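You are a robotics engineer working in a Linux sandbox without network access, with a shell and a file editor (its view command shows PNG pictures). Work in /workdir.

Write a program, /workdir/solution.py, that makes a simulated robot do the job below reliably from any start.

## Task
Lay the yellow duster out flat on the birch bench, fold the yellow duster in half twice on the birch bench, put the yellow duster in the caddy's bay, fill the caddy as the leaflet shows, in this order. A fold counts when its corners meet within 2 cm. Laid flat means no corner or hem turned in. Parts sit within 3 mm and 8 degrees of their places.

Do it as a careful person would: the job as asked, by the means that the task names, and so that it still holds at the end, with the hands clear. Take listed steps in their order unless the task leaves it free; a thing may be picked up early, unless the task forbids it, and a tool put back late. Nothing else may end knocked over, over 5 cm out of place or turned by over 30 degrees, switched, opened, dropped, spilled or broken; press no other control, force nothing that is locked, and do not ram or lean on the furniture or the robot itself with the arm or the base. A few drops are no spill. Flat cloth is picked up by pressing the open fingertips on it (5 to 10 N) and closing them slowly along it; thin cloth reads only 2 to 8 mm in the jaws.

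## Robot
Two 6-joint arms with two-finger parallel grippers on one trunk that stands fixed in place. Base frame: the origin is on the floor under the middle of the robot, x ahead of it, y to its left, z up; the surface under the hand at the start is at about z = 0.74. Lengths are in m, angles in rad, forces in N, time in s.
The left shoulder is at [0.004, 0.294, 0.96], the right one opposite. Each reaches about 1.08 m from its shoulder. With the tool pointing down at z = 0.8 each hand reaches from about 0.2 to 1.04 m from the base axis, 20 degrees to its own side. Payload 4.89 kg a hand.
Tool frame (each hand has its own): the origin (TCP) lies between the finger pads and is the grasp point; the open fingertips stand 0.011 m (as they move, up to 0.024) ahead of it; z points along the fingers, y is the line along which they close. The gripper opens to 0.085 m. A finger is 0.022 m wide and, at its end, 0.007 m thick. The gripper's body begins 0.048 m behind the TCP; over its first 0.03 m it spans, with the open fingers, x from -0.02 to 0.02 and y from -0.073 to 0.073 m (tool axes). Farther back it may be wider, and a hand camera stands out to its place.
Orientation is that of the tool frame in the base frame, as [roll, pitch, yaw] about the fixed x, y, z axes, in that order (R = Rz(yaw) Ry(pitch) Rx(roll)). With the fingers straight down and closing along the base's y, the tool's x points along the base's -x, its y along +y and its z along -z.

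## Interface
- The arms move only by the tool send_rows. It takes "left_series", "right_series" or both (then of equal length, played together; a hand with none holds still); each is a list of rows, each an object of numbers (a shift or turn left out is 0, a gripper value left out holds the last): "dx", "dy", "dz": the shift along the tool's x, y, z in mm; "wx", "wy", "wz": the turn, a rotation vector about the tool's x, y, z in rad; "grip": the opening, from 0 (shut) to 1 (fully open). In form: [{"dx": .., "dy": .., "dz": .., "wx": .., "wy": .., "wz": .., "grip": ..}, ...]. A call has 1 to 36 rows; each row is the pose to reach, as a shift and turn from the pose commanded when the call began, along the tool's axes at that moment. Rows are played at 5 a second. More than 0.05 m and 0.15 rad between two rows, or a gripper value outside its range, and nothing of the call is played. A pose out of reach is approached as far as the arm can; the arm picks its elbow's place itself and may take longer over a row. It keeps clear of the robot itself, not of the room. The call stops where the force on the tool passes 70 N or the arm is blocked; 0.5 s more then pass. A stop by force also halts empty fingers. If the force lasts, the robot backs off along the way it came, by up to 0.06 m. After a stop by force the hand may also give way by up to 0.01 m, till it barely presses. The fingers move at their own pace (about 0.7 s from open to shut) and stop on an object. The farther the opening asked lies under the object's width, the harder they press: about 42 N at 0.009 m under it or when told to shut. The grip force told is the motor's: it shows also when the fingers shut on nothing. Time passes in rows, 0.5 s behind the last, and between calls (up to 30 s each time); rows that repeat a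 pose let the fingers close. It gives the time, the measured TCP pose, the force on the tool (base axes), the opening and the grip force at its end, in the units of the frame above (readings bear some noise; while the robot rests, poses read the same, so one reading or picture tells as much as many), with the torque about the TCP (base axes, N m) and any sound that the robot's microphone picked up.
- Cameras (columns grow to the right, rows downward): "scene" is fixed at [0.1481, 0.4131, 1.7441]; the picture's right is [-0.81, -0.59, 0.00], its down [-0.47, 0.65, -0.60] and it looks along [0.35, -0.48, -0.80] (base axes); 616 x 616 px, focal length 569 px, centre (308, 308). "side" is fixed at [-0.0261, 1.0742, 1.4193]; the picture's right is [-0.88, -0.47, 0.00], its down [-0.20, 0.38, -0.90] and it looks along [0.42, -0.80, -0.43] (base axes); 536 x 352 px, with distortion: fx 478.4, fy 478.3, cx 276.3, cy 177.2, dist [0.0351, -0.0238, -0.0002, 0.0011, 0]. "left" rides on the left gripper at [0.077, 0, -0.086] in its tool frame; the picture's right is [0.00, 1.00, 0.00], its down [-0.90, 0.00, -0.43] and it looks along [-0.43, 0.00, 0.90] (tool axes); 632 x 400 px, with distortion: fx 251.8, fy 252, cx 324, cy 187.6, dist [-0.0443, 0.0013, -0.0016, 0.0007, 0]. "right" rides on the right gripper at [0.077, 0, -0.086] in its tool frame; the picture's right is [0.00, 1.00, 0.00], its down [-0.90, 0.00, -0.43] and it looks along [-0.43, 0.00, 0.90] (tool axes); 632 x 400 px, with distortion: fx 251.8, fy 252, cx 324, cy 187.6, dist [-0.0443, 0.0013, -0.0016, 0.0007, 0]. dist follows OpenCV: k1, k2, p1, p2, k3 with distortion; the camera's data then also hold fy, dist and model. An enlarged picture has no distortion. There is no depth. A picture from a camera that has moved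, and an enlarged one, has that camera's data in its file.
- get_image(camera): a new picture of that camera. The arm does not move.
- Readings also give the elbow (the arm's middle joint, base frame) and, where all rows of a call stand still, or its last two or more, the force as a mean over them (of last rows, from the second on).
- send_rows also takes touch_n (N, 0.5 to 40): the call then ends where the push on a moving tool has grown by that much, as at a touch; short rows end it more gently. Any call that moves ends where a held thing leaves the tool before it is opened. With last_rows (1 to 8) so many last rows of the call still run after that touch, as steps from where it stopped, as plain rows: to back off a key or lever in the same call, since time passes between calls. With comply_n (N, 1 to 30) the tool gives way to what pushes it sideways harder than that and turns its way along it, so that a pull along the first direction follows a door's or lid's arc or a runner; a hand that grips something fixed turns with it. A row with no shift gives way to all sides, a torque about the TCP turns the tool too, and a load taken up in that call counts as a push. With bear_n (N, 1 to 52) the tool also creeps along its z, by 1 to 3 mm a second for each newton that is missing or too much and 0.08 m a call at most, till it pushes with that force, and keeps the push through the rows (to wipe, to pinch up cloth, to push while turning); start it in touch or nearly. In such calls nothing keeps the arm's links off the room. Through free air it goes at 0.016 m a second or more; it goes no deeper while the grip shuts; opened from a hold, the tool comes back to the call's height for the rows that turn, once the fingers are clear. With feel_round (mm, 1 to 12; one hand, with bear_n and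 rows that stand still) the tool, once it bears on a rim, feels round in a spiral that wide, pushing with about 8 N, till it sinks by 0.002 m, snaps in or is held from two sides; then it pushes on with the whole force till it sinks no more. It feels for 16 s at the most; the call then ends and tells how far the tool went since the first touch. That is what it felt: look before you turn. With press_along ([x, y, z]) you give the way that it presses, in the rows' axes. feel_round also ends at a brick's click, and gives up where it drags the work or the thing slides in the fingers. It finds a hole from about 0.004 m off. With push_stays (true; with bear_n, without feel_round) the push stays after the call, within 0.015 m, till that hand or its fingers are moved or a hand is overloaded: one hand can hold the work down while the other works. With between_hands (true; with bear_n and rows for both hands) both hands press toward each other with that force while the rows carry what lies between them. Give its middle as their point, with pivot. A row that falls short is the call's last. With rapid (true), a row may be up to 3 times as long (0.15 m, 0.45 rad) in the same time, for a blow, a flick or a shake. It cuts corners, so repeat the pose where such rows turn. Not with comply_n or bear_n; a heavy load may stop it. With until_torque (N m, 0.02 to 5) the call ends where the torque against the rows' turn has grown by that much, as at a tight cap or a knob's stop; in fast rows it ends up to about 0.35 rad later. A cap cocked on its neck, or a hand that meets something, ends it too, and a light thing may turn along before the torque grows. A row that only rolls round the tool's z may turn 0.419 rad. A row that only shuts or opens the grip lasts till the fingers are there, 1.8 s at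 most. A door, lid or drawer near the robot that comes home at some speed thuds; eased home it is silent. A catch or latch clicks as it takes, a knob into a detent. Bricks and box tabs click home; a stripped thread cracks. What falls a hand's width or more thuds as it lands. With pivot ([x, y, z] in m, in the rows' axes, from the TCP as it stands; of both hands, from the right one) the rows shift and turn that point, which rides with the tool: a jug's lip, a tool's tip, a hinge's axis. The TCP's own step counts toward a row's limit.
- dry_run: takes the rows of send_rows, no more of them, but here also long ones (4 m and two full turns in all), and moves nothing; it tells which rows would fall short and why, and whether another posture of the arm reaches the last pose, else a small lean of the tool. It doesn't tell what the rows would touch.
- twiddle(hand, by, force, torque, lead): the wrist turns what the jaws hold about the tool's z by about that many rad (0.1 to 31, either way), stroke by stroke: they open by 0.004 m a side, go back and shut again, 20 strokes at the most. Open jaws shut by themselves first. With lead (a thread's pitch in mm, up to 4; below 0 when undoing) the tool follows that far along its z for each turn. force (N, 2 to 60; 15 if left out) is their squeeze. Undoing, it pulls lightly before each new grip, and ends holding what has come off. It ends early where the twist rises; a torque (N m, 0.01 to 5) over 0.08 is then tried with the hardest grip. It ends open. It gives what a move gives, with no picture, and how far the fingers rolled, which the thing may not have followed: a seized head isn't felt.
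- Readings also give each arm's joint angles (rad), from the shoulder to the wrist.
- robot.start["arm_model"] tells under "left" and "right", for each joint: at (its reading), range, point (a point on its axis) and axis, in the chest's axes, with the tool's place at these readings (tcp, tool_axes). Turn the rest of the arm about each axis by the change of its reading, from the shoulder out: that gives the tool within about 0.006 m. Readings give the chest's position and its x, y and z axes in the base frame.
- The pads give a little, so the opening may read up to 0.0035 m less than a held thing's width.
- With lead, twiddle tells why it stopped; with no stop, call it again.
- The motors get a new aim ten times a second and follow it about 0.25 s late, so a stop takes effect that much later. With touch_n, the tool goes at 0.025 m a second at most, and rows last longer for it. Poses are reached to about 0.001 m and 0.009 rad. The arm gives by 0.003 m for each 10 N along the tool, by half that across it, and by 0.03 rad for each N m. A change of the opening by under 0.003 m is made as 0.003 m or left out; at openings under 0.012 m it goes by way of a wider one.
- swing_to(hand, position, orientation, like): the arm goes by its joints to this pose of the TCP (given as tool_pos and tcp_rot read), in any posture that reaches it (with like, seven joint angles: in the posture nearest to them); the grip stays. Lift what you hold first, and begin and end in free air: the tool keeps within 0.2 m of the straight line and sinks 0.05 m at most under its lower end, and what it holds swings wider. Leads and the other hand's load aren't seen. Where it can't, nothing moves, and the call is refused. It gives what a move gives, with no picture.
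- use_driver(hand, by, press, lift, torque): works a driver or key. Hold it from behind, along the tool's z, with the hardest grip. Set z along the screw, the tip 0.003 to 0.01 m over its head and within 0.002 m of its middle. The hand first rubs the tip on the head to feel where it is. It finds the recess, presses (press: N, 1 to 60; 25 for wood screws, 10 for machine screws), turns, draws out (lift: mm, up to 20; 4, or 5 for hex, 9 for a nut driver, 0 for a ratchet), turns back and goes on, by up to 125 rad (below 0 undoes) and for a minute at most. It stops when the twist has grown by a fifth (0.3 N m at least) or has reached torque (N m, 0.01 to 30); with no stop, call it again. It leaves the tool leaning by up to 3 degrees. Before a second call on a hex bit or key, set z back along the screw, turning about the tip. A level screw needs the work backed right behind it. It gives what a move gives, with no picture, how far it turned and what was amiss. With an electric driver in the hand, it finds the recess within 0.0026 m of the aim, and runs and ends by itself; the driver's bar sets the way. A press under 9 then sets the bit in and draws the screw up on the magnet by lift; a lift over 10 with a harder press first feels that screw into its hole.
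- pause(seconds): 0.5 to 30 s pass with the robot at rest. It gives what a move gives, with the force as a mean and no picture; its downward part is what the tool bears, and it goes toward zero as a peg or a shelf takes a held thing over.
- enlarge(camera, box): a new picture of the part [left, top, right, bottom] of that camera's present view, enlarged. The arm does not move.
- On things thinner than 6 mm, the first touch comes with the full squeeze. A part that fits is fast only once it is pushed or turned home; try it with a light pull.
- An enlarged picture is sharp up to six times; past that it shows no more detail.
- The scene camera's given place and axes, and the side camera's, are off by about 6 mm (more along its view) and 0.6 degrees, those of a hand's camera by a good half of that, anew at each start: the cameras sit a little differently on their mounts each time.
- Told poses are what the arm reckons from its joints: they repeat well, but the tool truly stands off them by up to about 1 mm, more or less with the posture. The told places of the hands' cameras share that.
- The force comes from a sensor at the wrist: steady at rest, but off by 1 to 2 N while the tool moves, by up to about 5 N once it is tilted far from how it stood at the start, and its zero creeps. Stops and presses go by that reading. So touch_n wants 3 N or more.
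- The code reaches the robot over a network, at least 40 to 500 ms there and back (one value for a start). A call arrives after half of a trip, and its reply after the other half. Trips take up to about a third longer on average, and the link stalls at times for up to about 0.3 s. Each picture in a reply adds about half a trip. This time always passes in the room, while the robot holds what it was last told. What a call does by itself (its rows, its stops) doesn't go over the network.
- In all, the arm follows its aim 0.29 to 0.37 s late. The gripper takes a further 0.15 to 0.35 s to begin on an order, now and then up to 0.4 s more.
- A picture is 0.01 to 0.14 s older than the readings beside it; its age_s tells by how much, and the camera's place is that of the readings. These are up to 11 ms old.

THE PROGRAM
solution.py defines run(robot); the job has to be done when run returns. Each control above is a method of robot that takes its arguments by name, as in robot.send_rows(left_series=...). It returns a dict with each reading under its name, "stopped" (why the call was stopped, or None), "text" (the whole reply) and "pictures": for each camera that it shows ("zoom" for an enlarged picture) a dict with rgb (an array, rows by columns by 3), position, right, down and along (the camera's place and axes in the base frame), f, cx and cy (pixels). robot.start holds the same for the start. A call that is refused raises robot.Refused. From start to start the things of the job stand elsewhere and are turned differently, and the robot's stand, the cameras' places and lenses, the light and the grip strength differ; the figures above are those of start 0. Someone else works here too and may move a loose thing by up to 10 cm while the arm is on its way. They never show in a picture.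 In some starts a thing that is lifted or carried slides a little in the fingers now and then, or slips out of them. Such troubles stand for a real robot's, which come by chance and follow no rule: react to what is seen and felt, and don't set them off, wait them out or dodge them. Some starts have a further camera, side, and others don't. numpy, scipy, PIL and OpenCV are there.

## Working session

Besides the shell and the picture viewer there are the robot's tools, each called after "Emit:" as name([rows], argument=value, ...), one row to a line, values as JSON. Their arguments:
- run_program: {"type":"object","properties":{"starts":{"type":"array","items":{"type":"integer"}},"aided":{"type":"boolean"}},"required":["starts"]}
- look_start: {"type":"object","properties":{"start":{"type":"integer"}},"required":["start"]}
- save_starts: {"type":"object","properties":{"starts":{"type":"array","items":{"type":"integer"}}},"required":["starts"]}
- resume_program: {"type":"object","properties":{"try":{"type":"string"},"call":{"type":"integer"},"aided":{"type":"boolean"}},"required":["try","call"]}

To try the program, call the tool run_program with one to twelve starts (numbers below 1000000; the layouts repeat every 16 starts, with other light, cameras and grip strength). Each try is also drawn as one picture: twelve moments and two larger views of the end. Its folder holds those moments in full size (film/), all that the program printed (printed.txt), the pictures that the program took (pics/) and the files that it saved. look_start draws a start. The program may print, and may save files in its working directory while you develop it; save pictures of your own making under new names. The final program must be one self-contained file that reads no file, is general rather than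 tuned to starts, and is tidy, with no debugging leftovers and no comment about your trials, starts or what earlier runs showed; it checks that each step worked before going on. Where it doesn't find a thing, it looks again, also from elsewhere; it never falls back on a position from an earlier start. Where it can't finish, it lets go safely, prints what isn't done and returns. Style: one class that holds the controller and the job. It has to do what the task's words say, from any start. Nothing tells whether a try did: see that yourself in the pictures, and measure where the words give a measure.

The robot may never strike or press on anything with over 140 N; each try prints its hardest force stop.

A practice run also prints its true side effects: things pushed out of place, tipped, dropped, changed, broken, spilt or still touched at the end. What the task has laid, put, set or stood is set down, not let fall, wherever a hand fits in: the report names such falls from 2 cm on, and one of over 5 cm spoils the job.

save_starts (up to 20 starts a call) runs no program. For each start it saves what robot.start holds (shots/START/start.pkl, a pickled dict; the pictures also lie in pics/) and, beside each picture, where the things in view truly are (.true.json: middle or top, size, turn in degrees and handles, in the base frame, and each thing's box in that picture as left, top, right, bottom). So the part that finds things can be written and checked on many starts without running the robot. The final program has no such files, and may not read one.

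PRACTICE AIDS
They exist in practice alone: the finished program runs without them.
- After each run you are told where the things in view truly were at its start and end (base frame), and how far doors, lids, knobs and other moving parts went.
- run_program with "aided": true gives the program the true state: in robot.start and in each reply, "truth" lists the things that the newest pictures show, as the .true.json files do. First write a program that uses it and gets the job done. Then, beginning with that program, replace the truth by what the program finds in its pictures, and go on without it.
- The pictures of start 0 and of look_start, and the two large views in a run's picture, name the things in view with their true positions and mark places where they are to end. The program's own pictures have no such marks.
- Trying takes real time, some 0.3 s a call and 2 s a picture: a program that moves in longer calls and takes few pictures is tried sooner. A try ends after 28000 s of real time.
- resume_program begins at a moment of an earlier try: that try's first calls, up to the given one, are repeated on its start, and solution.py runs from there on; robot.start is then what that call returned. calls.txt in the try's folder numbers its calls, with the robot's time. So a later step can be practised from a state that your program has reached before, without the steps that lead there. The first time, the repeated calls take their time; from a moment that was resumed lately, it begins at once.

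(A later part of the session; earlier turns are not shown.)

```bash
cd /workdir/dev; cat src/60_cloth.py; cat devlib.py 2>/dev/null || ls
```

```text
    # ------------------------------------------------------------ the duster

    def see_duster(self, near):
        """Look at the duster from above and from four sides, and trace it."""
        self.face("left", at_height(near, BENCH), 0.44, 0, others={"right": self.parked("right")})
        grid = plan_grid(near - 0.3, near + 0.3, 0.002)
        cells = grid[largest_patch(ndimage.binary_closing(duster_cover(self.look("left"), grid) > 0.4, iterations=2))]
        low, high = cells.min(0) - 0.015, cells.max(0) + 0.015
        frame = [(x, y, z) for x in (low[0], high[0]) for y in (low[1], high[1]) for z in (BENCH, BENCH + 0.02)]
        views = []
        for slant in 0.27 * way(np.radians([0, 90, 180, 270])):
            self.face("left", at_height((low + high) / 2, BENCH), 0.43, 0, slant)
            views.append(self.look("left", frame))
        return trace_duster(views, plan_grid(low - 0.01, high + 0.01, 0.001))

    def free_lane(self):
        """The middle and the heading of the freest stretch of bench that both hands can lay the duster along."""
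        spots = plan_grid(self.corner + (0.16, 0.8), self.corner + (0.28, 1.1), 0.01).reshape(-1, 2)
        cells = plan_grid((-0.16, -0.14), (0.161, 0.141), 0.02).reshape(-1, 2)
        lanes = []
        for yaw in np.arange(-0.45, 0.46, 0.15):
            places = spots[:, None] + turned(cells, yaw)
            gaps = np.minimum(self.room_gap(at_height(places, BENCH)), places[..., 0] - self.corner[0] + 0.01).min(1)
            merits = np.minimum(gaps, 0.045) - 0.1 * length(spots - self.shoulder["right"][:2]) - 0.02 * abs(yaw)
            lanes.append((merits.max(), spots[np.argmax(merits)], yaw))
        return max(lanes, key=lambda lane: lane[0])[1:]

    @staticmethod
    def hands_at(plan, stations):
        """The poses of a plan's hands at stations.

        A station is the place between their fingertips, the heading and length of their line, and their lean backward.
        """
        return {hand: np.array([tip_pose((*((x, y) + side * gap / 2 * way(line)), z), line + plan.twists[hand],
                                         -side * plan.splays[hand] * way(line) - tilt * way(plan.drag), 0)
                                for x, y, z, line, gap, tilt in stations])
                for hand, side in zip(HANDS, (1, -1)) if hand in plan.pinches}

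    @staticmethod
    def laying(plan, gap):
        """Stations that lay hanging cloth down by drawing it along."""
        return [(*(plan.end[:2] - back * way(plan.drag)), plan.end[2] + up, plan.line, gap, tilt * plan.tilt)
                for back, up, tilt in ((plan.run, plan.hang + 0.01, 0), (0.04, 0.025, 1), (0, 0, 1))]

    def pinch_choices(self, hand, holds, opening):
        """Places, poses and costs of the ways in which a hand can pinch at one of these holds (place, yaw, cost)."""
        choices = [(place, yaw + turn, cost + abs(lean), lean) for place, yaw, cost in holds
                   for turn in (0, np.pi) for lean in (0, -0.25, 0.25, -0.45, 0.45, -0.6, 0.6)]
        poses = self.unwound(hand, [tip_pose(place + UP * (0.004 + 0.011 * abs(np.sin(lean))), yaw, lean * way(yaw), opening)
                                    for place, yaw, _, lean in choices])
        clear = np.minimum(self.clearance(hand, poses, opening), self.clearance(hand, raised(poses, 0.06), opening)) > 0.004
        return (np.array([choice[0] for choice in choices])[clear], poses[clear],
                np.array([choice[2] for choice in choices])[clear])

    def plan_carry(self, holds, ends, hang, run, opening, tilt=0.0, but=()):
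        """How two hands best pinch cloth, lift it and lay it down, or None.

        holds: for each of the two pinches, its choices (place, yaw, cost).
        ends: choices (place between the hands, heading of the drag, heading from the first pinch to the second).
        hang, run: how far the cloth hangs down, and how far it is drawn along.
        """
        plans = []
        for order in ((0, 1), (1, 0)):
            places, poses, costs = zip(*(self.pinch_choices(hand, holds[number], opening) for hand, number in zip(HANDS, order)))
            if not all(map(len, poses)):
                continue
            between = self.apart(*poses, opening, crosswise=True)
            for end, drag, line in ends:
                line = line + np.pi * order[1]
                turn = wrap(line - heading(places[0][0] - places[1][0]))
                if abs(turn) > 2.1 or np.sin(line) < -0.3:
                    continue
                left, right = (np.where(np.abs(poses[k][:, 3] + turn - self.pan(hand, end)) < 2.8, costs[k], np.inf)
                               for k, hand in enumerate(HANDS))
                total = left[:, None] + right + 0.2 * abs(turn) + np.where(between > 0.014, -8 * np.minimum(between, 0.04), np.inf)
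                for i, j in zip(*np.unravel_index(np.argsort(total, axis=None)[:10], total.shape)):
                    span = places[0][i] - places[1][j]
                    plans.append(SimpleNamespace(
                        pinches={"left": poses[0][i], "right": poses[1][j]}, middle=(places[0][i] + places[1][j]) / 2,
                        first=heading(span), line=heading(span) + wrap(line - heading(span)), gap=length(span) - (0.004 if tilt else 0.025),
                        end=end, drag=drag, hang=hang, run=run, opening=opening, tilt=tilt, but=but, cost=total[i, j]))
        return next((plan for plan in sorted(plans, key=lambda plan: plan.cost) if plan.cost < np.inf and self.plan_way(plan)), None)

    def plan_way(self, plan):
        """Complete a plan with the hands' way from the pinches to where they lay the cloth; tells whether one is clear."""
        lay = self.laying(plan, plan.gap)
        lifted = np.array([*plan.middle[:2], BENCH + 0.6 * plan.hang, plan.first, plan.gap, 0])
        over = np.linspace(lifted, lay[0], 2 + int(abs(plan.line - plan.first) / 0.35))
        plan.twists = {hand: pose[3] - plan.first for hand, pose in plan.pinches.items()}
        for splays in sorted(itertools.product((0, 0.25, 0.5), (0, 0.25, 0.45, 0.6)), key=sum):
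            plan.splays = dict(zip(HANDS, splays))
            if self.leeway(self.hands_at(plan, lay), 0.02, plan.but) < 0.012:
                continue
            ways = {hand: np.vstack([raised(plan.pinches[hand], 0.02), poses])
                    for hand, poses in self.hands_at(plan, [*over, *lay[1:]]).items()}
            rows = self.rows_through(ways, 0.24, {hand: poses[0] for hand, poses in ways.items()})
            if self.leeway(rows, 0.012, plan.but) > 0.01:
                plan.lift = {hand: poses[:-2] for hand, poses in ways.items()}
                return True
        return False

    def pinch(self, poses, opening):
        """Press the open fingertips on the cloth and close them along it; tells whether all hands hold some."""
        self.travel({hand: raised(pose, 0.06) for hand, pose in poses.items()}, opening)
        self.move(poses, 0.1)
        self.set_grip(poses, [opening] * 3 + [*np.linspace(opening, 0, 9)] + [0, 0], bear_n=7)
        self.log('pinched', [self.width(hand) for hand in poses])
        return all(self.width(hand) > 0.0006 for hand in poses)

    def let_go(self, hands, opening=0.03):
        self.set_grip(hands, [opening] * 3)
        self.move({hand: raised(self.aim[hand], 0.07) for hand in hands}, 0.12)

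    def tips(self, hand):
        return self.aim[hand][:3] + tip_reach(self.opening[hand]) * axes_of(self.aim[hand])[:, 2]

    def carry(self, plan):
        """Pinch the cloth, lift it, draw it taut between the hands and lay it down; tells whether it stayed in hand."""
        hands = list(plan.pinches)
        if not self.pinch(plan.pinches, plan.opening):
            self.let_go(hands)
            return False
        held = not self.move(plan.lift, 0.16)
        if held and len(hands) == 2:
            gaps = np.arange(plan.gap, 1.3 * DUSTER, 0.02)
            gaps = [gap for gap in gaps if self.leeway(self.hands_at(plan, self.laying(plan, gap)), 0.02, plan.but) > 0.005]
            self.move(self.hands_at(plan, self.laying(plan, max(gaps))[:1]), 0.012, touch_n=3)
            self.log('stretch', plan.gap, length(self.tips("left") - self.tips("right")), self.force('left'), self.force('right'))
            plan.gap = max(length(self.tips("left") - self.tips("right")) - 0.006, plan.gap)
            self.move(self.hands_at(plan, self.laying(plan, plan.gap)[:1]), 0.05)
        self.film('hang')
        if held:
            held = not self.move(self.hands_at(plan, self.laying(plan, plan.gap)[1:]), 0.14)
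        self.film('laid')
        if not held:
            drop = min(self.tips(hand)[2] for hand in hands) - CADDY_TOP - 0.01
            self.move({hand: raised(self.aim[hand], -max(drop, 0)) for hand in hands}, 0.14)
        if plan.tilt:
            self.set_grip(hands, [0.014] * 3)
            self.move({hand: self.aim[hand] - np.r_[0.05 * axes_of(self.aim[hand])[:, 2], 0, 0, 0] for hand in hands}, 0.06)
        else:
            self.let_go(hands)
        return held

    @staticmethod
    def holds_at(place, inward, corner, opening):
        """Ways to pinch the cloth at a corner, or at a point of its hem."""
        if corner:
            return [(at_height(place + 0.022 * way(inward), BENCH), inward + turn, 2 * abs(turn))
                    for turn in (0, -0.3, 0.3, -0.7, 0.7)]
        return [(at_height(place + (0.012 + opening / 2 * abs(np.sin(turn))) * way(inward), BENCH), inward + turn, 0.3 * abs(turn))
                for turn in (0, -0.5, 0.5, -1.0, 1.0, 1.57)]

    def spread_once(self, duster):
        """Take the duster by the ends of its best hem and lay it down anew."""
        middle, yaw = self.free_lane()
        ends = [(at_height(middle + 0.135 * way(drag), BENCH + 0.006), drag, drag + np.pi / 2) for drag in (yaw, yaw + np.pi)]
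        for score, hem in find_hems(duster)[:12]:
            hang = np.hypot(DUSTER - 0.015, max(DUSTER - length(hem[1][0] - hem[0][0]), 0))
            plan = self.plan_carry([self.holds_at(*end, 0.04) for end in hem], ends, hang, 0.295, 0.04)
            self.log('hem', round(score, 3), hem, plan and (plan.cost, plan.splays, plan.drag))
            if plan:
                self.note(hem=hem, pinches=plan.pinches)
                return self.carry(plan)
        return self.draw_out(duster, ends)

    def draw_out(self, duster, ends):
        """With one hand, take the duster by the sharpest point of its outline that is free and lay it down anew."""
        angles, inward = corner_angles(duster.outline)
        for i in np.argsort(angles + 30 * duster.thickness)[::3]:
            places, poses, costs = self.pinch_choices("left", self.holds_at(duster.outline[i], inward[i], True, 0.04), 0.04)
            for k in np.argsort(costs)[:4]:
                end, drag, _ = min(ends, key=lambda end: np.cos(end[1] - inward[i]))
                plan = SimpleNamespace(pinches={"left": poses[k]}, middle=places[k], first=0, line=wrap(drag + np.pi - inward[i]),
                                       gap=0, end=end, drag=drag, hang=0.34, run=0.295, opening=0.04, tilt=0, but=())
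                if self.plan_way(plan):
                    self.note(pinches=plan.pinches)
                    return self.carry(plan)
        raise RuntimeError("the duster lies where no hand can take it")

    def fold(self, corners, sides):
        """Halve the cloth: pinch it along the line between the middles of two opposite sides, lift it and lay it down."""
        middle, yaw = self.free_lane()
        plans = []
        for side in sides:
            a, b, c, d = np.roll(corners, -side, 0)
            first, second, hang = (a + b) / 2, (c + d) / 2, (length(b - a) + length(d - c)) / 4
            holds = [[(at_height(place + 0.016 * unit(other - place), BENCH), heading(other - place), 0)]
                     for place, other in ((first, second), (second, first))]
            ends = [(at_height(middle + 0.04 * way(drag), BENCH + 0.012), drag, drag + turn)
                    for drag in (yaw, yaw + np.pi) for turn in (-np.pi / 2, np.pi / 2)]
            plans.append(self.plan_carry(holds, ends, hang, hang + 0.025, 0.05, 0.6))
        plan = min(filter(None, plans), key=lambda plan: plan.cost)
        self.log('fold', plan.pinches, plan.splays, plan.drag)
        self.note(pinches=plan.pinches)
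        return self.carry(plan)


import pickle, time
np.set_printoptions(precision=4,suppress=True,linewidth=200)
class Spy:
    "wraps the robot: logs calls, keeps the truth"
    def __init__(s,robot):
        s._r=robot; s.start=robot.start; s.Refused=robot.Refused; s.truth=robot.start.get('truth'); s.n=0; s.f=open('log.txt','a',buffering=1); s.t=0
    def __getattr__(s,k):
        f=getattr(s._r,k)
        def g(**kw):
            r=f(**kw); s.n+=1; s.t=r.get('time_s',s.t)
            if r.get('truth'): s.truth=r['truth']
            odd=[l[:170] for l in r['text'].split('\n') if not l.startswith(('left_','right_','chest','time_s','left joints','right joints','taken','stops so far')) and ' times; it has' not in l]
            if odd and 'changed by as much' not in odd[0]: s.log('   !',k,odd)
            return r
        return g
    def log(s,*a): print(f'[{s.n} {s.t:.0f}]',*a,file=s.f)
    def thing(s,n):
        t=[t for t in (s.truth or []) if n in t['name']]
        return t[0] if t else None
class Dev(CaddyJob):
    def __init__(s,robot,origin=None,call=0):
        spy=Spy(robot); now=dict(robot.start)
        if origin:
            spy.start=pickle.load(open('/workdir/runs/%s/start.pkl'%origin,'rb'))
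        else: pickle.dump(dict(robot.start),open('start.pkl','wb'))
        super().__init__(spy); s.k=0; s.log=s.robot.log; s.tag=''
        if origin:
            s.reading.update(now); s.aim={h:s.measured(h) for h in HANDS}; s.opening={h:s.width(h) for h in HANDS}
            import glob
            V=[pickle.load(open(f,'rb')) for f in sorted(glob.glob('/workdir/runs/%s/view*.pkl'%origin))]
            s.restore([v for v in V if v['call']<=call][-1]['state'])
    def restore(s,S):
        s.corner,s.caddy,s.board,s.wood,s.mount=S['corner'],S['caddy'],S['board'],S['wood'],S['mounts']
        s.blocks={k:spatial.ConvexHull(p) for k,p in S['blocks'].items()}
        for p,q in zip(s.parts,S['parts']): p.foot,p.axis,p.seated=q
    def look(s,hand,at=None):
        v=super().look(hand,at); s.k+=1; v.hand,v.pose,v.opening=hand,s.measured(hand),s.width(hand)
        d={k:x for k,x in vars(v).items() if isinstance(x,(np.ndarray,tuple,str,float)) and (k=='rgb' or np.size(x)<100)}; d['state']=dict(corner=s.corner,caddy=s.caddy,board=s.board,blocks={k:h.points for k,h in s.blocks.items()},wood=s.wood,mounts=s.mount,parts=[(p.foot,p.axis,p.seated) for p in s.parts])
        d['rgb']=cv2.imencode('.png',v.rgb)[1]; d['truth']=s.robot.truth; d['call']=s.robot.n; d['tag']=s.tag; d['mount']=s.mount[hand]
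        pickle.dump(d,open('view%03d.pkl'%s.k,'wb')); return v
    def cl(s,tag=''):
        t=s.robot.thing('duster')
        if t: s.log(tag,'duster',t['own_corners'],t['lies_open'],t['top_z'])
    def st(s,h,tag=''): s.log(tag,h,s.measured(h),'err',(s.measured(h)-s.aim[h])[:3]*1000,'F',s.force(h),'w',s.width(h))
    def note(s,**k):
        pickle.dump(k,open('note%03d.pkl'%s.k,'wb'))
    def film(s,tag):
        if getattr(s,'filming',False):
            for c in ('side','scene'):
                if c in s.robot.start['pictures']:
                    cv2.imwrite('film%03d_%s.jpg'%(s.robot.n,tag),s.robot.get_image(camera=c)['pictures'][c]['rgb'][...,::-1]); break
    def true_room(s):
        T=s.robot.thing; b=np.array(T('bench')['top'][:2]); s.corner=b-np.array(BENCH_SIZE)/2
        c=T('finishing caddy'); bay=np.array(T('bay')['top']); s.caddy=np.array([*c['centre'][:2],heading(bay-c['centre'])-np.pi/2])
        P=b+(-0.032,0.525)+np.array([[-0.093,0.0],[-0.05,-0.06],[0.06,-0.09],[0.1,0],[0.06,0.1],[-0.05,0.1]])
        s.blocks={'shirt':spatial.ConvexHull(np.vstack([at_height(P,BENCH-0.05),at_height(P,BENCH+0.05),at_height(P.mean(0),BENCH+0.08)]))}
        l=T('leaflet')
        if l:
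            y=np.radians(l['yaw'])+np.pi/2; c=np.array(l['centre'][:2])
            s.blocks['leaflet']=spatial.ConvexHull([at_height(c+turned((x,w),y),z) for w in(-.21,.21) for x,z in((-.097,BENCH-.05),(-.097,BENCH+.005),(.097,BENCH-.05),(.097,1.005),(.07,1.005))])
    def true_part(s,p):
        n={'white':'clear'}.get(p.paint,p.paint); T=[t for t in (s.robot.truth or []) if n in t['name'] and t['name'].split()[-1] in('bottle','jar','brush')]
        if not T: return None
        return T[0] if p.foot is None else min(T,key=lambda t:length(np.array(t['centre'])-p.foot))
    def ptext(s,p):
        if p.foot is None: return p.paint[:4]+' NONE'
        t=s.true_part(p); e=(p.foot+p.axis*p.kind.height/2-t['centre'])*1000 if t else np.zeros(3)
        return '%s %.2f e%.1f,%.1f,%.1f t%.0f/%s'%(p.paint[:4],getattr(p,'fit',0),*e,np.degrees(np.arccos(p.axis[2])),t and t['tilt'])
    def parts_log(s,n): s.log('parts',n,s.board,' | '.join(s.ptext(p) for p in s.parts if not p.seated))
    def part_log(s,p,f): s.log('inspect',f,s.ptext(p),p.foot)
```

```bash
cd /workdir/dev; cat src/70_fill.py; cat src/27_room.py src/30_caddy.py | head -120
```

```text
    # ------------------------------------------------------------ finding the parts

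    def floor(self, places, reach=0.008):
        """These places, each at the height of what a part would rest on there."""
        tops = [(self.caddy, self.caddy[2], np.add(CADDY_HALF, reach), CADDY_TOP),
                (on_caddy(self.caddy, BAY_MIDDLE), self.caddy[2], np.subtract(BAY_HALF, 0.012), BAY_FLOOR + 0.008)]
        if self.board is not None:
            tops.insert(0, (self.board, self.board[2], np.add(BOARD_HALF, reach), BOARD_TOP))
        heights = BENCH
        for middle, yaw, half, top in tops:
            heights = np.where(np.all(np.abs(turned(places[..., :2] - middle[:2], -yaw)) < half, -1), top, heights)
        return at_height(places, heights)

    def spot_parts(self, views, parts, low, high):
        """Give those of the parts their poses that the views show in a rectangle of the bench; returns the rest."""
        cells = self.floor(plan_grid(np.maximum(low, self.corner), high, 0.003).reshape(-1, 2))
        hulls = [hull.points for hull in self.blocks.values()]
        hulls += [box_round(part.foot + UP * part.kind.height / 2, (part.kind.radius, part.kind.radius, part.kind.height / 2))
                  for part in self.parts if part.seated]
        for view, points in itertools.product(views, hulls):
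            hide(view, points)
        for hull in self.blocks.values():
            cells = cells[hull_gap(cells, hull.equations) > 0.012]
        offers, rest = [], list(parts)
        for kind in (BOTTLE, JAR, BRUSH):
            alike = [part for part in parts if part.kind is kind]
            for foot, axis, fits, edges in search_parts(views, cells, kind, [part.paint for part in alike]) if alike else []:
                offers += [(fit ** 2 * edges, part, foot, axis) for fit, part in zip(fits, alike) if fit * min(edges / 0.33, 1) > 0.5]
        for fit, part, foot, axis in sorted(offers, key=lambda offer: -offer[0]):
            spine = foot + np.linspace(0.2, 0.8, 7)[:, None] * part.kind.height * axis
            if part in rest and all(cylinder_gap(spine, other.foot, other.axis, other.kind.height, other.kind.radius).min() > 0.003
                                    for other in parts if other not in rest):
                part.foot, part.axis, part.fit = foot, axis, fit
                rest.remove(part)
        return rest

    def find_parts(self, wanted=None):
        """Look for the board and for the parts that aren't in their sockets; farther afield till the wanted one is found."""
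        missing = [part for part in self.parts if not part.seated]
        for number, offset in enumerate(((0.2, 0.3), (0.2, 0.62), (0.42, 0.25), (0.2, 0.9))):
            near = self.corner + offset
            slants = turned(np.array([(0.25, -0.3), (-0.2, -0.3), (0.05, 0.15)]), -0.8 * number) + (0.1 * number, 0)
            views = self.look_round("right", at_height(near, BENCH + 0.02), (0.23, 0.27, 0), 0.52, slants)
            if number == 0:
                grid = at_height(plan_grid(near - 0.25, near + 0.3, 0.003), BOARD_TOP)
                board, fit = find_rectangle(views, grid, "board", BOARD_HALF)
                self.board = board if fit > 0.4 else self.board
                for part in missing:
                    part.foot = None
            missing = self.spot_parts(views, missing, near - 0.26, near + 0.28)
            self.parts_log(number)
            if wanted not in missing:
                return True
        return False

    def inspect(self, part):
        """Measure a part's pose from close by; tells whether it is still where it was seen."""
        kind, middle = part.kind, part.foot + part.axis * part.kind.height / 2
        views = self.look_round("right", middle, (0.06, 0.06, 0.01), 0.28, ((0.3, -0.3), (-0.3, -0.3)))
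        if self.spot_parts(views, [part], middle[:2] - 0.02, middle[:2] + 0.02):
            return False
        seen = part.foot + part.axis * kind.height / 2
        if length(seen[:2] - middle[:2]) > 0.014:
            return False
        resting = self.floor(seen, 0) + UP * kind.radius
        if part.axis[2] == 1 and kind is not BRUSH:
            top = part.foot + UP * kind.height
            view, = self.look_round("right", top, (0.04, 0.04, 0), 0.19, [(0, 0)])
            if colour_fits([view], kind, [part.paint], part.foot[None], UP[None])[0, 0] < 0.4:
                return False
            top = sharpen_pose([view], kind, part.foot, UP)[0] + UP * kind.height
            part.foot = centre_of_rings(view, top, kind.rings[-1][1]) - UP * kind.height
        elif abs(part.axis[2]) < 0.15 and length(seen - resting) < 0.004:
            part.axis = at_height(unit(part.axis[:2]), 0)
            part.foot = resting - part.axis * kind.height / 2
        return True

    # ------------------------------------------------------------ handling the parts

    def crowding(self, poses, opening, but=None):
        """For poses that the right hand comes down to, a cost that grows as it gets near things; infinite if it touches."""
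        gaps = np.min([self.gaps("right", raised(poses, rise), opening, but) for rise in (0, 0.015, 0.035)], 0)
        scales = 0.003 + 0.15 * self.balls("right", poses[0], opening)[1]
        return np.where(gaps.min(1) > 0, np.exp(-np.maximum(gaps, 0) / scales).sum(1), np.inf)

    def grasps(self, part, leans=(0.0,)):
        """The poses and openings at which the hand can take a part, the best first.

        What stands is taken along its axis; what lies is taken with the hand leaning toward its top by one of the leans.
        """
        kind, choices = part.kind, []
        if part.axis[2] > 0.9:
            for yaw, higher, lean in itertools.product(np.arange(24) * np.pi / 12, (0, 0.006), (0, -0.2, 0.2, -0.4, 0.4)):
                tip = part.foot + (kind.grip + higher * (kind is not BRUSH)) * part.axis
                choices.append((tip_pose(tip, yaw, lean_along(-part.axis) + lean * way(yaw), 2 * kind.radius),
                                100 * higher + 10 * abs(lean)))
        else:
            toward, pitch = unit(part.axis[:2]), np.arcsin(part.axis[2])
            for lean, shift, turn, depth in itertools.product(leans, (-0.003, -0.009, 0.003), (0, np.pi), (0.012, 0.004)):
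                lean, spot = lean - pitch, part.foot + (kind.grip + shift) * part.axis
                lowest = self.floor(spot, -0.01)[2] + 0.002 + 0.011 * abs(np.sin(lean))
                tip = spot - min(depth, (spot[2] - lowest) / np.cos(lean)) * at_height(np.sin(lean) * toward, np.cos(lean))
                choices.append((tip_pose(tip, heading(toward) + turn, -lean * toward, 2 * kind.radius),
                                3 * abs(lean + pitch - leans[0]) + 50 * abs(shift + 0.003) - 100 * depth))
        poses, costs = map(np.array, zip(*choices))
        poses = self.unwound("right", poses)
        costs = costs + 0.1 * np.abs(poses[:, 3] - self.pan("right", poses))
        costs += sum(8 * (length((poses - pose) * (10, 10, 10, 1, 1, 1)) < 0.35) for pose in part.tried)
        spares = (0.016, 0.009)
        costs = np.array([costs + self.crowding(poses, 2 * kind.radius + spare, part) + 0.02 / spare for spare in spares])
        order = zip(*np.unravel_index(np.argsort(costs, axis=None), costs.shape))
        return [(poses[k], 2 * kind.radius + spares[n]) for n, k in order if costs[n, k] < np.inf]

    @staticmethod
    def load_of(part, pose):
        """How a part sits in a hand that shuts on it at this pose."""
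        axes = axes_of(pose)
        return SimpleNamespace(part=part, foot=(part.foot - pose[:3]) @ axes * (1, 0, 1), axis=unit(part.axis @ axes * (1, 0, 1)),
                               taken=pose, back=part.axis if part.axis[2] > 0.9 else UP)

    def placings(self, load, feet, yaws, upright=True):
        """The poses that have a load's foot at each of these places, with each of these yaws, upright or lying."""
        lean = np.arctan2(-load.axis[0], -load.axis[2])
        lean = lean if upright else lean - np.sign(lean) * np.pi / 2
        poses = np.array([pose_of(foot, yaw, lean * way(yaw)) for foot in feet for yaw in yaws])
        poses[:, :3] -= axes_of(poses) @ load.foot
        return self.unwound("right", poses)

    def free_placing(self, load, upright):
        """The pose that stands a load on a free spot of the bench, or lays it there ready to be stood up; or None."""
        part, kind = load.part, load.part.kind
        spots = at_height(plan_grid(self.corner + 0.08, self.corner + (0.5, 1.0), 0.03).reshape(-1, 2), BENCH + 0.005)
        spots = spots[self.room_gap(spots, part) > (0.04 if upright else kind.height + 0.02)]
        spots = spots[np.argsort(length(spots - load.taken[:3]))[:60]] + UP * (kind.radius * (not upright) - 0.005)
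        poses = self.placings(load, spots, np.arange(12) * np.pi / 6, upright)
        costs = (self.crowding(poses, 2 * kind.radius + 0.016, part) + 10 * length(poses[:, :2] - load.taken[:2])
                 + 0.5 * np.abs(poses[:, 3] - load.taken[3]))
        tops = axes_of(poses) @ load.axis
        tips = poses[:, :3] + axes_of(poses) @ load.foot + (kind.grip - 0.003) * tops
        nexts = [tip_pose(tip, heading(top) * (not upright), -0.85 * top[:2], 2 * kind.radius) for tip, top in zip(tips, tops)]
        costs += self.crowding(self.unwound("right", nexts), 2 * kind.radius + 0.016, part) - 2 * tops[:, 0]
        return poses[np.argmin(costs)] if costs.min() < np.inf else None

    def holds_load(self):
        return self.load is not None and self.width("right") > 0.004

    def lower(self, pose, speed):
        """Bring the right hand gently to a pose; tells whether it touched something."""
        self.aim["right"] = self.measured("right")
        return bool(self.move({"right": pose}, speed, touch_n=5))

    def take(self, part, pose, opening):
        """Come down on a part, grip it and lift it off."""
        load, kind = self.load_of(part, pose), part.kind
        rise = (kind.height - kind.grip if part.axis[2] > 0.9 else 2 * kind.radius + kind.height * part.axis[2]) + 0.012
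        part.tried.append(pose)
        self.travel({"right": raised(pose, rise, load.back)}, opening)
        if not self.lower(pose, 0.025) and length(self.measured("right")[:3] - pose[:3]) < 0.003:
            self.set_grip(["right"], [0, 0])
            self.st("right", "gripped")
            if abs(self.width("right") - 2 * kind.radius + 0.001) < 0.004:
                self.load, part.foot = self.load_of(part, self.measured("right")), None
                return self.move({"right": raised(pose, 0.04 if kind is BRUSH else 0.012, load.back)}, 0.06)
        self.st("right", "missed")
        self.release(opening, rise, load.back)
        raise RuntimeError("the hand missed a part")

    def release(self, opening, rise, back=UP):
        self.set_grip(["right"], [opening] * 2)
        self.load = None
        self.move({"right": raised(self.aim["right"], rise, back)}, 0.1)

    def set_down(self, pose, back=UP, rise=0.015):
        """Carry the load to a pose, lower it till it touches and let it go."""
        load, kind = self.load, self.load.part.kind
        self.travel({"right": raised(pose, rise, back)})
        self.lower(raised(pose, -0.006, back), 0.012)
        self.st("right", "set down")
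        pose = self.measured("right")
        axis = axes_of(pose) @ load.axis
        load.part.foot, load.part.axis = pose[:3] + axes_of(pose) @ load.foot, UP if axis[2] > 0.98 else axis
        self.release(2 * kind.radius + 0.012, kind.height - kind.grip + 0.02, back)

    def turn_up(self, part):
        """Stand a lying part on the bench; where the hand can't lean far enough for that, lay it somewhere better."""
        for leans, upright in (((0.85, 0.7, 1.0, 1.1, 0.6), True), ((0.0, 0.3, -0.3, 0.55, -0.55), False)):
            for pose, opening in self.grasps(part, leans)[:12:2]:
                goal = self.free_placing(self.load_of(part, pose), upright)
                if goal is not None:
                    self.log("turn up", upright, pose, goal)
                    self.take(part, pose, opening)
                    return self.set_down(goal)
        raise RuntimeError("a part lies where the hand can't take it")

    def socket_pose(self, load):
        """The best pose that has a load in its socket, or None."""
        part, turns = load.part, np.arange(24) * np.pi / 12
        poses = self.placings(load, [on_caddy(self.caddy, part.socket, SOCKET_FLOOR)], self.caddy[2] + turns)
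        held, self.load = self.load, None
        costs = (self.crowding(poses, 2 * part.kind.radius + 0.012, part) + np.abs(np.sin(turns))
                 + 0.3 * np.abs(poses[:, 3] - self.pan("right", poses)))
        self.load = held
        return poses[np.argmin(costs)] if costs.min() < np.inf else None

    def insert(self, part):
        """Take a part and put it in its socket."""
        leans = (0.85, 0.7, 1.0, 0.6)
        grasp = next((grasp for grasp in self.grasps(part, leans) if self.socket_pose(self.load_of(part, grasp[0])) is not None), None)
        if grasp is None:
            raise RuntimeError("there is no room for the hand at a part or its socket")
        self.take(part, *grasp)
        depth = CADDY_TOP - SOCKET_FLOOR
        for rise in (0.02, 0.02, 0.07, 0.02, 0.12, 0.02):
            goal = self.socket_pose(self.load)
            self.travel({"right": raised(goal, depth + rise)})
            sighting = self.sight_caddy(self.look("right", on_caddy(self.caddy, DOT_PLACES * 1.1 + (0, 0.01))))
            self.log("hover", rise, sighting and sighting[1], self.caddy)
            if sighting and rise < 0.05 and length((self.socket_pose(self.load) - goal)[:3]) < 0.008:
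                break
        else:
            raise RuntimeError("the socket isn't to be seen")
        goal = self.socket_pose(self.load)
        self.aim["right"] = self.measured("right")
        self.move({"right": raised(goal, depth + 0.006)}, 0.05)
        self.st("right", "over")
        self.lower(raised(goal, -0.005), 0.012)
        self.st("right", "in %s" % ((self.measured("right") - goal)[:3] * 1000))
        for sunk, options in ((0.002, {}), (depth - 0.008, {"feel_round": 4}), (0.002, {})):
            if self.measured("right")[2] > goal[2] + sunk and self.holds_load():
                self.set_grip(["right"], [0] * 14, bear_n=11, press_along=(-UP @ axes_of(goal)).tolist(), **options)
                self.st("right", "felt %s %s" % (options, (self.measured("right") - goal)[:3] * 1000))
        if self.measured("right")[2] > goal[2] + depth / 2 or not self.holds_load():
            self.move({"right": raised(goal, depth + 0.02)}, 0.05)
            raise RuntimeError("a part doesn't go into its socket")
        self.release(2 * part.kind.radius + 0.01, part.kind.height - part.kind.grip + 0.02)
        part.seated = True
        self.put_caddy(self.caddy)
        self.check_sockets()

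    def check_sockets(self):
        """Look at the caddy, and strike off the parts that don't stand in their sockets."""
        seated = [part for part in self.parts if part.seated]
        slants = turned(np.array([(0.15, 0.35), (-0.15, -0.35)]), self.caddy[2])
        views = self.look_round("right", on_caddy(self.caddy, (0, -0.1)), (0.11, 0.11, 0.02), 0.32, slants)
        if not any([self.sight_caddy(view) for view in views]):
            self.log("caddy unseen")
        self.log("sockets", np.array([colour_fits(views, part.kind, [part.paint], part.foot[None], UP[None], 0.022)[0, 0] for part in seated]).round(2),
                 np.array([length(sharpen_pose(views, part.kind, part.foot, UP)[0] - part.foot) * 1000 for part in seated]).round(1))

    def put_back(self):
        """Leave the right hand empty and clear of things, with its load back where it came from."""
        self.move({"right": raised(self.aim["right"], 0.015)}, 0.05)
        if self.holds_load():
            self.set_down(self.load.taken, self.load.back, 0.04)
        self.load = None

    def seat(self, part):
        """Get a part into its socket, from wherever and however it is; tells whether that worked."""
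        for _ in range(9):
            try:
                if part.foot is None and not self.find_parts(part):
                    return False
                found = self.inspect(part)
                self.part_log(part, found)
                if not found:
                    part.foot = None
                elif part.axis[2] < 0.9 and part.kind is not BRUSH:
                    self.turn_up(part)
                else:
                    self.insert(part)
                    if part.seated:
                        return True
            except RuntimeError as trouble:
                self.log("TROUBLE", trouble)
                self.put_back()
                part.foot = None
        return False


# ---------------------------------------------------------------- the room

BOARD_TOP = 0.75
BOARD_HALF = (0.135, 0.1)
HOLDER = ((0.105, 0.0), (0.016, 0.05, 0.032))      # the brushes' holder on the board: middle and half size
LEAFLET = (0.193, 0.42, 0.265)                     # it leans back from its front edge


def find_corner(views):
    """The bench's near right corner, by the steps in tone along its front edge and its two ends."""
    def steps(places, normal):
        found = []
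        for view in views:
            inner, outer = (project(view, at_height(places + side * np.array(normal), BENCH)) for side in (0.005, -0.005))
            seen = (sample(view.clear, inner) == 255) & (sample(view.clear, outer) == 255)
            step = (tones(sample(view.rgb, inner)) - tones(sample(view.rgb, outer))) @ (1, 0, 3)
            found.append(np.where(seen, np.clip(step, -0.25, 0.25), np.nan))
        return ndimage.gaussian_filter1d(average(np.concatenate(found, 1), 1), 2.5)

    front = plan_grid((0.15, -0.55), (0.5, 0.55), 0.002)
    x = front[np.argmax(steps(front[:, ::3], (1, 0))), 0, 0]
    end = plan_grid((x + 0.02, -0.85), (x + 0.45, -0.45), 0.002).swapaxes(0, 1)[:, ::3]
    return np.array([x, end[np.argmax(steps(end, (0, 1)) + steps(end + (0, BENCH_SIZE[1]), (0, -1))), 0, 1]])


def find_rectangle(views, grid, paint, half, depth=1.0):
    """The pose (x, y, yaw) at which a rectangle's rim, from its front edge to some depth, fits a paint best, and how well."""
    share = np.float32(paint_map(views, grid, paint) - 0.5)
    cells = plan_grid((-80, -80), (81, 81), 1) * (grid[1, 0, 0] - grid[0, 0, 0])
    fits = []
    for yaw in np.radians(np.arange(-36, 37, 1.5)):
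        local = turned(cells, -yaw)
        beyond = (np.abs(local) - half).max(-1)
        kernel = np.float32(-np.tanh(beyond / 0.002) * (np.abs(beyond) < 0.015) * (local[..., 0] < depth - half[0]))
        scores = 2 * cv2.filter2D(share, -1, kernel, borderType=cv2.BORDER_CONSTANT) / np.abs(kernel).sum()
        fits.append((np.array([*grid[np.unravel_index(np.argmax(scores), scores.shape)][:2], yaw]), scores.max()))
    return max(fits, key=lambda fit: fit[1])


def find_leaflet(views, corner):
    """A hull round the standing leaflet, or None."""
    deep, wide, high = LEAFLET
    grid = at_height(plan_grid(corner + (0.2, 0.05), corner + (0.75, 1.25), 0.003), BENCH + 0.002)
    pose, fit = find_rectangle(views, grid, "white", (deep / 2, wide / 2), 0.015)
    profile = ((-deep / 2, -0.05), (-deep / 2, 0.005), (deep / 2 - 0.03, high), (deep / 2, high), (deep / 2, -0.05))
    points = [at_height(pose[:2] + turned((x, y), pose[2]), BENCH + z) for x, z in profile for y in (-wide / 2, wide / 2)]
    return spatial.ConvexHull(points) if fit > 0.6 else None


def find_shirt(views, corner):
    """A hull round the heaped shirt, or None."""
    grid = plan_grid(corner, corner + BENCH_SIZE, 0.004)
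    cells = grid[largest_patch(ndimage.binary_opening(paint_map(views, at_height(grid, BENCH + 0.015), "shirt") > 0.6))]
    if len(cells) < 700:
        return None
    rim = cells[np.argmax(cells @ way(np.arange(12) * np.pi / 6).T, 0)]
    points = [at_height(rim, BENCH - 0.05), at_height(rim, BENCH + 0.04), at_height((rim + rim.mean(0)) / 2, BENCH + 0.08)]
    return spatial.ConvexHull(np.vstack(points))


def largest_patch(mask):
    labels, count = ndimage.label(mask)
    return ndimage.binary_fill_holes(labels == 1 + np.argmax(np.bincount(labels.ravel())[1:])) if count else mask


# ---------------------------------------------------------------- the caddy

# The caddy's frame: origin in its middle, y from the sockets toward the bay.
CADDY_TOP = 0.769
CADDY_HALF = (0.100, 0.165)
BAY_MIDDLE = (0.0, 0.067)
BAY_HALF = (0.094, 0.092)
BAY_FLOOR = 0.747
SOCKET_FLOOR = 0.747
DOT_RADIUS = 0.0054
# The coloured dot before each socket, and how its tones differ from the wood's.
DOTS = {"pine": ((-0.076, -0.077), (-0.02, -0.06, 0.55)),
        "cherry": ((-0.038, -0.077), (-0.15, 0.36, 0.10)),
        "mahogany": ((0.0, -0.077), (-0.38, 0.62, -0.38)),
        "walnut": ((0.038, -0.077), (-0.45, 0.05, -0.20)),
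        "ebony": ((0.076, -0.077), (-0.80, -0.26, -0.38)),
        "clear": ((-0.048, -0.151), (0.42, -0.22, -0.35)),
        "dark": ((0.0, -0.151), (-0.28, -0.55, -0.15)),
        "gilt": ((0.048, -0.151), (-0.15, 0.04, -0.90))}
DOT_PLACES = np.array([place for place, _ in DOTS.values()])
DOT_TONES = np.array([tone for _, tone in DOTS.values()])


def on_caddy(caddy, local, z=CADDY_TOP):
    return at_height(caddy[:2] + turned(local, caddy[2]), z)


def likeness(contrast, expected):
    """From 0 to 1: how well a difference of tones matches the expected one."""
    along = contrast @ expected / length(expected)
    return np.clip(along / (0.5 * length(expected)), 0, 1) * (along / (length(contrast) + 1e-6)) ** 4


def search_caddy(view, low, high):
    """The caddy's rough pose inside a rectangle of the bench, by the pattern of its dots, and their number."""
    step = 0.002
    grid = plan_grid(low, high, step)
    top = tones(sample(view.rgb, project(view, at_height(grid, CADDY_TOP))))
    ring = np.abs(length(plan_grid((-5, -5), (6, 6), 1)) - 4.2) < 0.6
    around = np.stack([ndimage.median_filter(top[..., k], footprint=ring) for k in range(3)], -1)
    contrast = cv2.GaussianBlur(top, (0, 0), 0.8) - around
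    maps = [cv2.copyMakeBorder(cv2.GaussianBlur(cv2.dilate(likeness(contrast, tone), np.ones((2, 2))), (0, 0), 0.7),
                               40, 40, 40, 40, cv2.BORDER_CONSTANT) for tone in DOT_TONES]
    middle = DOT_PLACES.mean(0)
    best = (-1.0, None)
    for yaw in np.radians(np.arange(0, 360, 2)):
        shifts = np.round(turned(DOT_PLACES - middle, yaw) / step).astype(int) + 40
        total = sum(m[i:i + len(grid), j:j + grid.shape[1]] for m, (i, j) in zip(maps, shifts))
        cell = np.unravel_index(np.argmax(total), total.shape)
        if total[cell] > best[0]:
            best = (total[cell], np.array([*(grid[cell] - step / 2 - turned(middle, yaw)), yaw]))
    return best[1], best[0]
```

```bash
cd /workdir/dev; cat e4.py; echo ------; cat e6.py; echo -----; cat e8.py; echo -----; cat vc.py; echo -----; cat dv.py; echo ----; cat lg.sh; ls; ls ../runs
```

```text
def run(robot):
    j=Dev(robot); j.filming=True
    j.move({'left':j.viewpoint(at_height([0.58,0.15],BENCH),0.5,0)}); j.tag='survey'; j.look('left'); j.true_room()
    j.calibrate('left')
    spot,yaw=j.free_lane(); j.log('spot',spot,yaw,'corner',j.corner)
    near=np.array(j.robot.thing('duster')['centre'][:2]) if j.robot.thing('duster') else spot
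    try:
        for it in range(5):
            j.tag='it%d'%it
            d=j.see_duster(near); j.cl(j.tag)
            if it==4 or j.robot.thing('duster')['lies_open']>0.97: break
            j.log('ok',j.spread_once(d)); near=spot
    except RuntimeError as e: j.log('ERR',e)
------
def run(robot):
    j=Dev(robot,'008_start10'); h='left'; j.filming=True
    def C(): return np.array(j.robot.thing('duster')['own_corners'])
    def snap(tag):
        j.tag=tag; P=j.tips(h); j.look(h,P+np.array([[a,b,0] for a in(-.05,.05) for b in(-.05,.05)]))
    j.look(h); j.cl()
    for k,ins,w,turn,deep in ((3,.026,.04,0,.0005),(3,.026,.04,0,.003),(3,.032,.04,0.785,.001),(3,.034,.055,0,.001)):
        c=C(); u=heading(c.mean(0)-c[k]); yaw=u+turn
        P=c[k,:2]+ins*way(u) if not turn else c[k,:2]+0.014*way(yaw)+0.028*way(yaw-np.pi/2)
        p=tip_pose(at_height(P,BENCH-deep),yaw,(0,0),w)
        j.travel({h:raised(p,0.04)},w); j.move({h:[raised(p,0.006)]},0.1); j.move({h:[p]},0.02)
        F=[j.force(h)[2]]
        for a in np.linspace(w,0,5)[1:]:
            j.set_grip([h],[a+w/8,a]); F.append((float(j.force(h)[2]),j.width(h)))
        j.log('V',k,ins,w,turn,deep,'-> w',j.width(h),'F',F); snap('p'); ok=j.width(h)>0.001
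        j.set_grip([h],[0]+[*np.linspace(0.012,w+0.006,6)]+[w+0.006]*2)
        j.move({h:raised(j.aim[h],0.04)},0.1); snap('r'); j.cl()
        if ok: break
    spot=j.free_lane()[0]
    j.tag='fo0'; d=j.see_duster(spot); j.cl(); c=four_corners(d.outline); j.log('corners',c.tolist())
    j.log('ok',j.fold(c,(0,1)))
    j.tag='fo1'; d=j.see_duster(spot); j.cl(); c=four_corners(d.outline)
    j.log('ok',j.fold(c,[int(length(c[1]-c[0])<length(c[2]-c[1]))]))
    j.tag='fo2'; d=j.see_duster(spot); j.cl()
-----
def run(robot):
    j=Dev(robot)
    try:
        j.tag='survey'; j.survey(); j.log('room',j.corner,j.caddy,list(j.blocks))
        for p in j.parts:
            j.tag=p.paint; ok=j.seat(p); j.log('SEAT',p.paint,ok)
        j.look_round('right',on_caddy(j.caddy,(0,-0.09)),(0.13,0.13,0.03),0.36,[(0.2,0),(-0.1,0.25)])
        j.log('end',' | '.join(j.ptext(p) for p in j.parts))
    except Exception as e:
        import traceback; j.log('ERR',traceback.format_exc())
-----
from dv import *
import os
def states(d):
    V=views(d); out=[]
    for v in V: v.__dict__.update(vars(mounted(v,v.mount)))
    for tag in sorted({v.tag for v in V if v.tag[:2] in('it','fo')},key=lambda t:[v.tag for v in V].index(t)):
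        W=[v for v in V if v.tag==tag]; f=W[-1].file.replace('view','note')
        out.append((tag,W,pickle.load(open(f,'rb')) if os.path.exists(f) else None))
    return out
def draw(W,note,half=0.19,hems=False):
    t=thing(W[0],'duster'); c=np.array(t['centre'][:2]); g=plan_grid(c-half,c+half,0.001)
    v=W[0]; im=bgr(sample(v.rgb,project(v,at_height(g,0.742))))[::-1,::-1].copy()
    P=lambda p:tuple(np.round((c+half-np.array(p[:2]))*1000-1).astype(int)[::-1])
    try:
        D=trace_duster(W[1:],g); o,s=D.outline,D.thickness; im=bgr(sample(W[1].rgb,project(W[1],at_height(g,0.742))))[::-1,::-1].copy() if 0 else im
        for p,e in zip(o,s): cv2.circle(im,P(p),1,(0,255,0) if e<0.0025 else (255,255,0) if e<0.0045 else (255,0,0) if e<0.0085 else (0,0,255),-1)
        if hems: note=dict(hem=find_hems(D)[0][1],pinches={})
    except Exception as e: print(e)
    for k,p in enumerate(t['own_corners']):
        cv2.circle(im,P(p),5,(255,255,255) if p[2]<0.744 else (255,0,255),1); cv2.putText(im,str(k),tuple(np.array(P(p))+6),0,0.45,(255,255,255),1)
    if note:
        if 'hem' in note: cv2.line(im,P(note['hem'][0][0]),P(note['hem'][1][0]),(0,0,0),1)
        for h,p in note['pinches'].items():
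            q=p[:3]+0.022*axes_of(p)[:,2]; y=axes_of(p)[:,1]*0.02; cv2.line(im,P(q-y),P(q+y),(0,0,0),3); cv2.putText(im,h[0],P(q),0,0.5,(0,255,255),1)
    return im,t['lies_open']
if __name__=='__main__':
    ims=[];lab=[]
    for d in sys.argv[2:]:
        last=None
        for tag,W,note in states(d):
            t=thing(W[0],'duster')
            if not t or t['own_corners']==last: continue
            last=t['own_corners']
            im,o=draw(W,note); ims.append(im); lab.append(f'{d} {tag} {o}')
    show(ims,int(sys.argv[1]),lab)
-----
from lib import *
import pickle,glob,sys,json,time
sys.path.append('/workdir'); from mont import mont
np.set_printoptions(precision=4,suppress=True,linewidth=200)
def lv(f,mount=np.zeros(6)):
    d=pickle.load(open(f,'rb')); d['rgb']=cv2.imdecode(d['rgb'],1); d['file']=f
    v=SimpleNamespace(**d)
    return v if mount is None else mounted(v,mount)
def views(d,tag=None,mount=None):
    V=[lv(f,mount) for f in sorted(glob.glob(f'/workdir/runs/{d}/view*.pkl'))]
    return [v for v in V if tag is None or v.tag==tag]
def bgr(v): return np.ascontiguousarray((v.rgb if hasattr(v,'rgb') else v)[...,::-1])
def thing(v,n):
    t=[t for t in v.truth if n in t['name']]; return t[0] if t else None
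def show(ims,cols,labels=None,out='a',maxw=1900):
    w=max(i.shape[1] for i in ims); mont(ims,cols,f'/workdir/v/{out}.png',min(1,maxw/cols/w),labels)
----
#!/bin/bash
# lg.sh run pattern starts...
r=$1; p=$2; shift; shift
for k in "$@"; do echo "== $k"; grep -E "$p" ../runs/${r}_start$k/log.txt | sed 's/array//g;s/np.float64//g;s/np.True_/T/g;s/np.False_/F/g;s/  */ /g' | sed -E 's/([0-9]\.[0-9]{4})[0-9]+/\1/g' | cut -c1-${W:-170}; done
base.py
build.sh
cal6.py
chk_ik.py
cl0.py
col.py
d11.py
d6.pkl
devlib.py
dv.py
e1.py
e2.py
e3.py
e4.py
e5.py
e6.py
e7.py
e8.py
e9.py
ed.py
lg.sh
lib.py
log.txt
m1.py
m2.py
p1.py
r1.py
r2.py
r3.py
r4.py
room.py
s1.py
src
start.pkl
t1.py
t10.py
t11.py
t2.py
t3.py
t4.py
t5.py
t6.py
t7.py
t8.py
t9.py
tones.pkl
vc.py
vl.py
vl2.py
002_start4
003_start3
004_start3
005_start0
005_start1
005_start10
005_start2
005_start4
005_start7
006_start0
006_start3
006_start7
007_start0
007_start1
007_start10
007_start13
007_start15
007_start2
007_start4
007_start7
008_start0
008_start10
008_start13
008_start3
008_start4
008_start5
009_start10
010_start10
011_start16
011_start17
011_start18
011_start19
011_start21
011_start23
011_start24
011_start25
011_start27
011_start30
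012_start16
012_start17
012_start19
012_start23
013_start16
013_start17
013_start19
013_start23
014_start16
015_start18
015_start21
015_start23
015_start24
015_start27
015_start28
```

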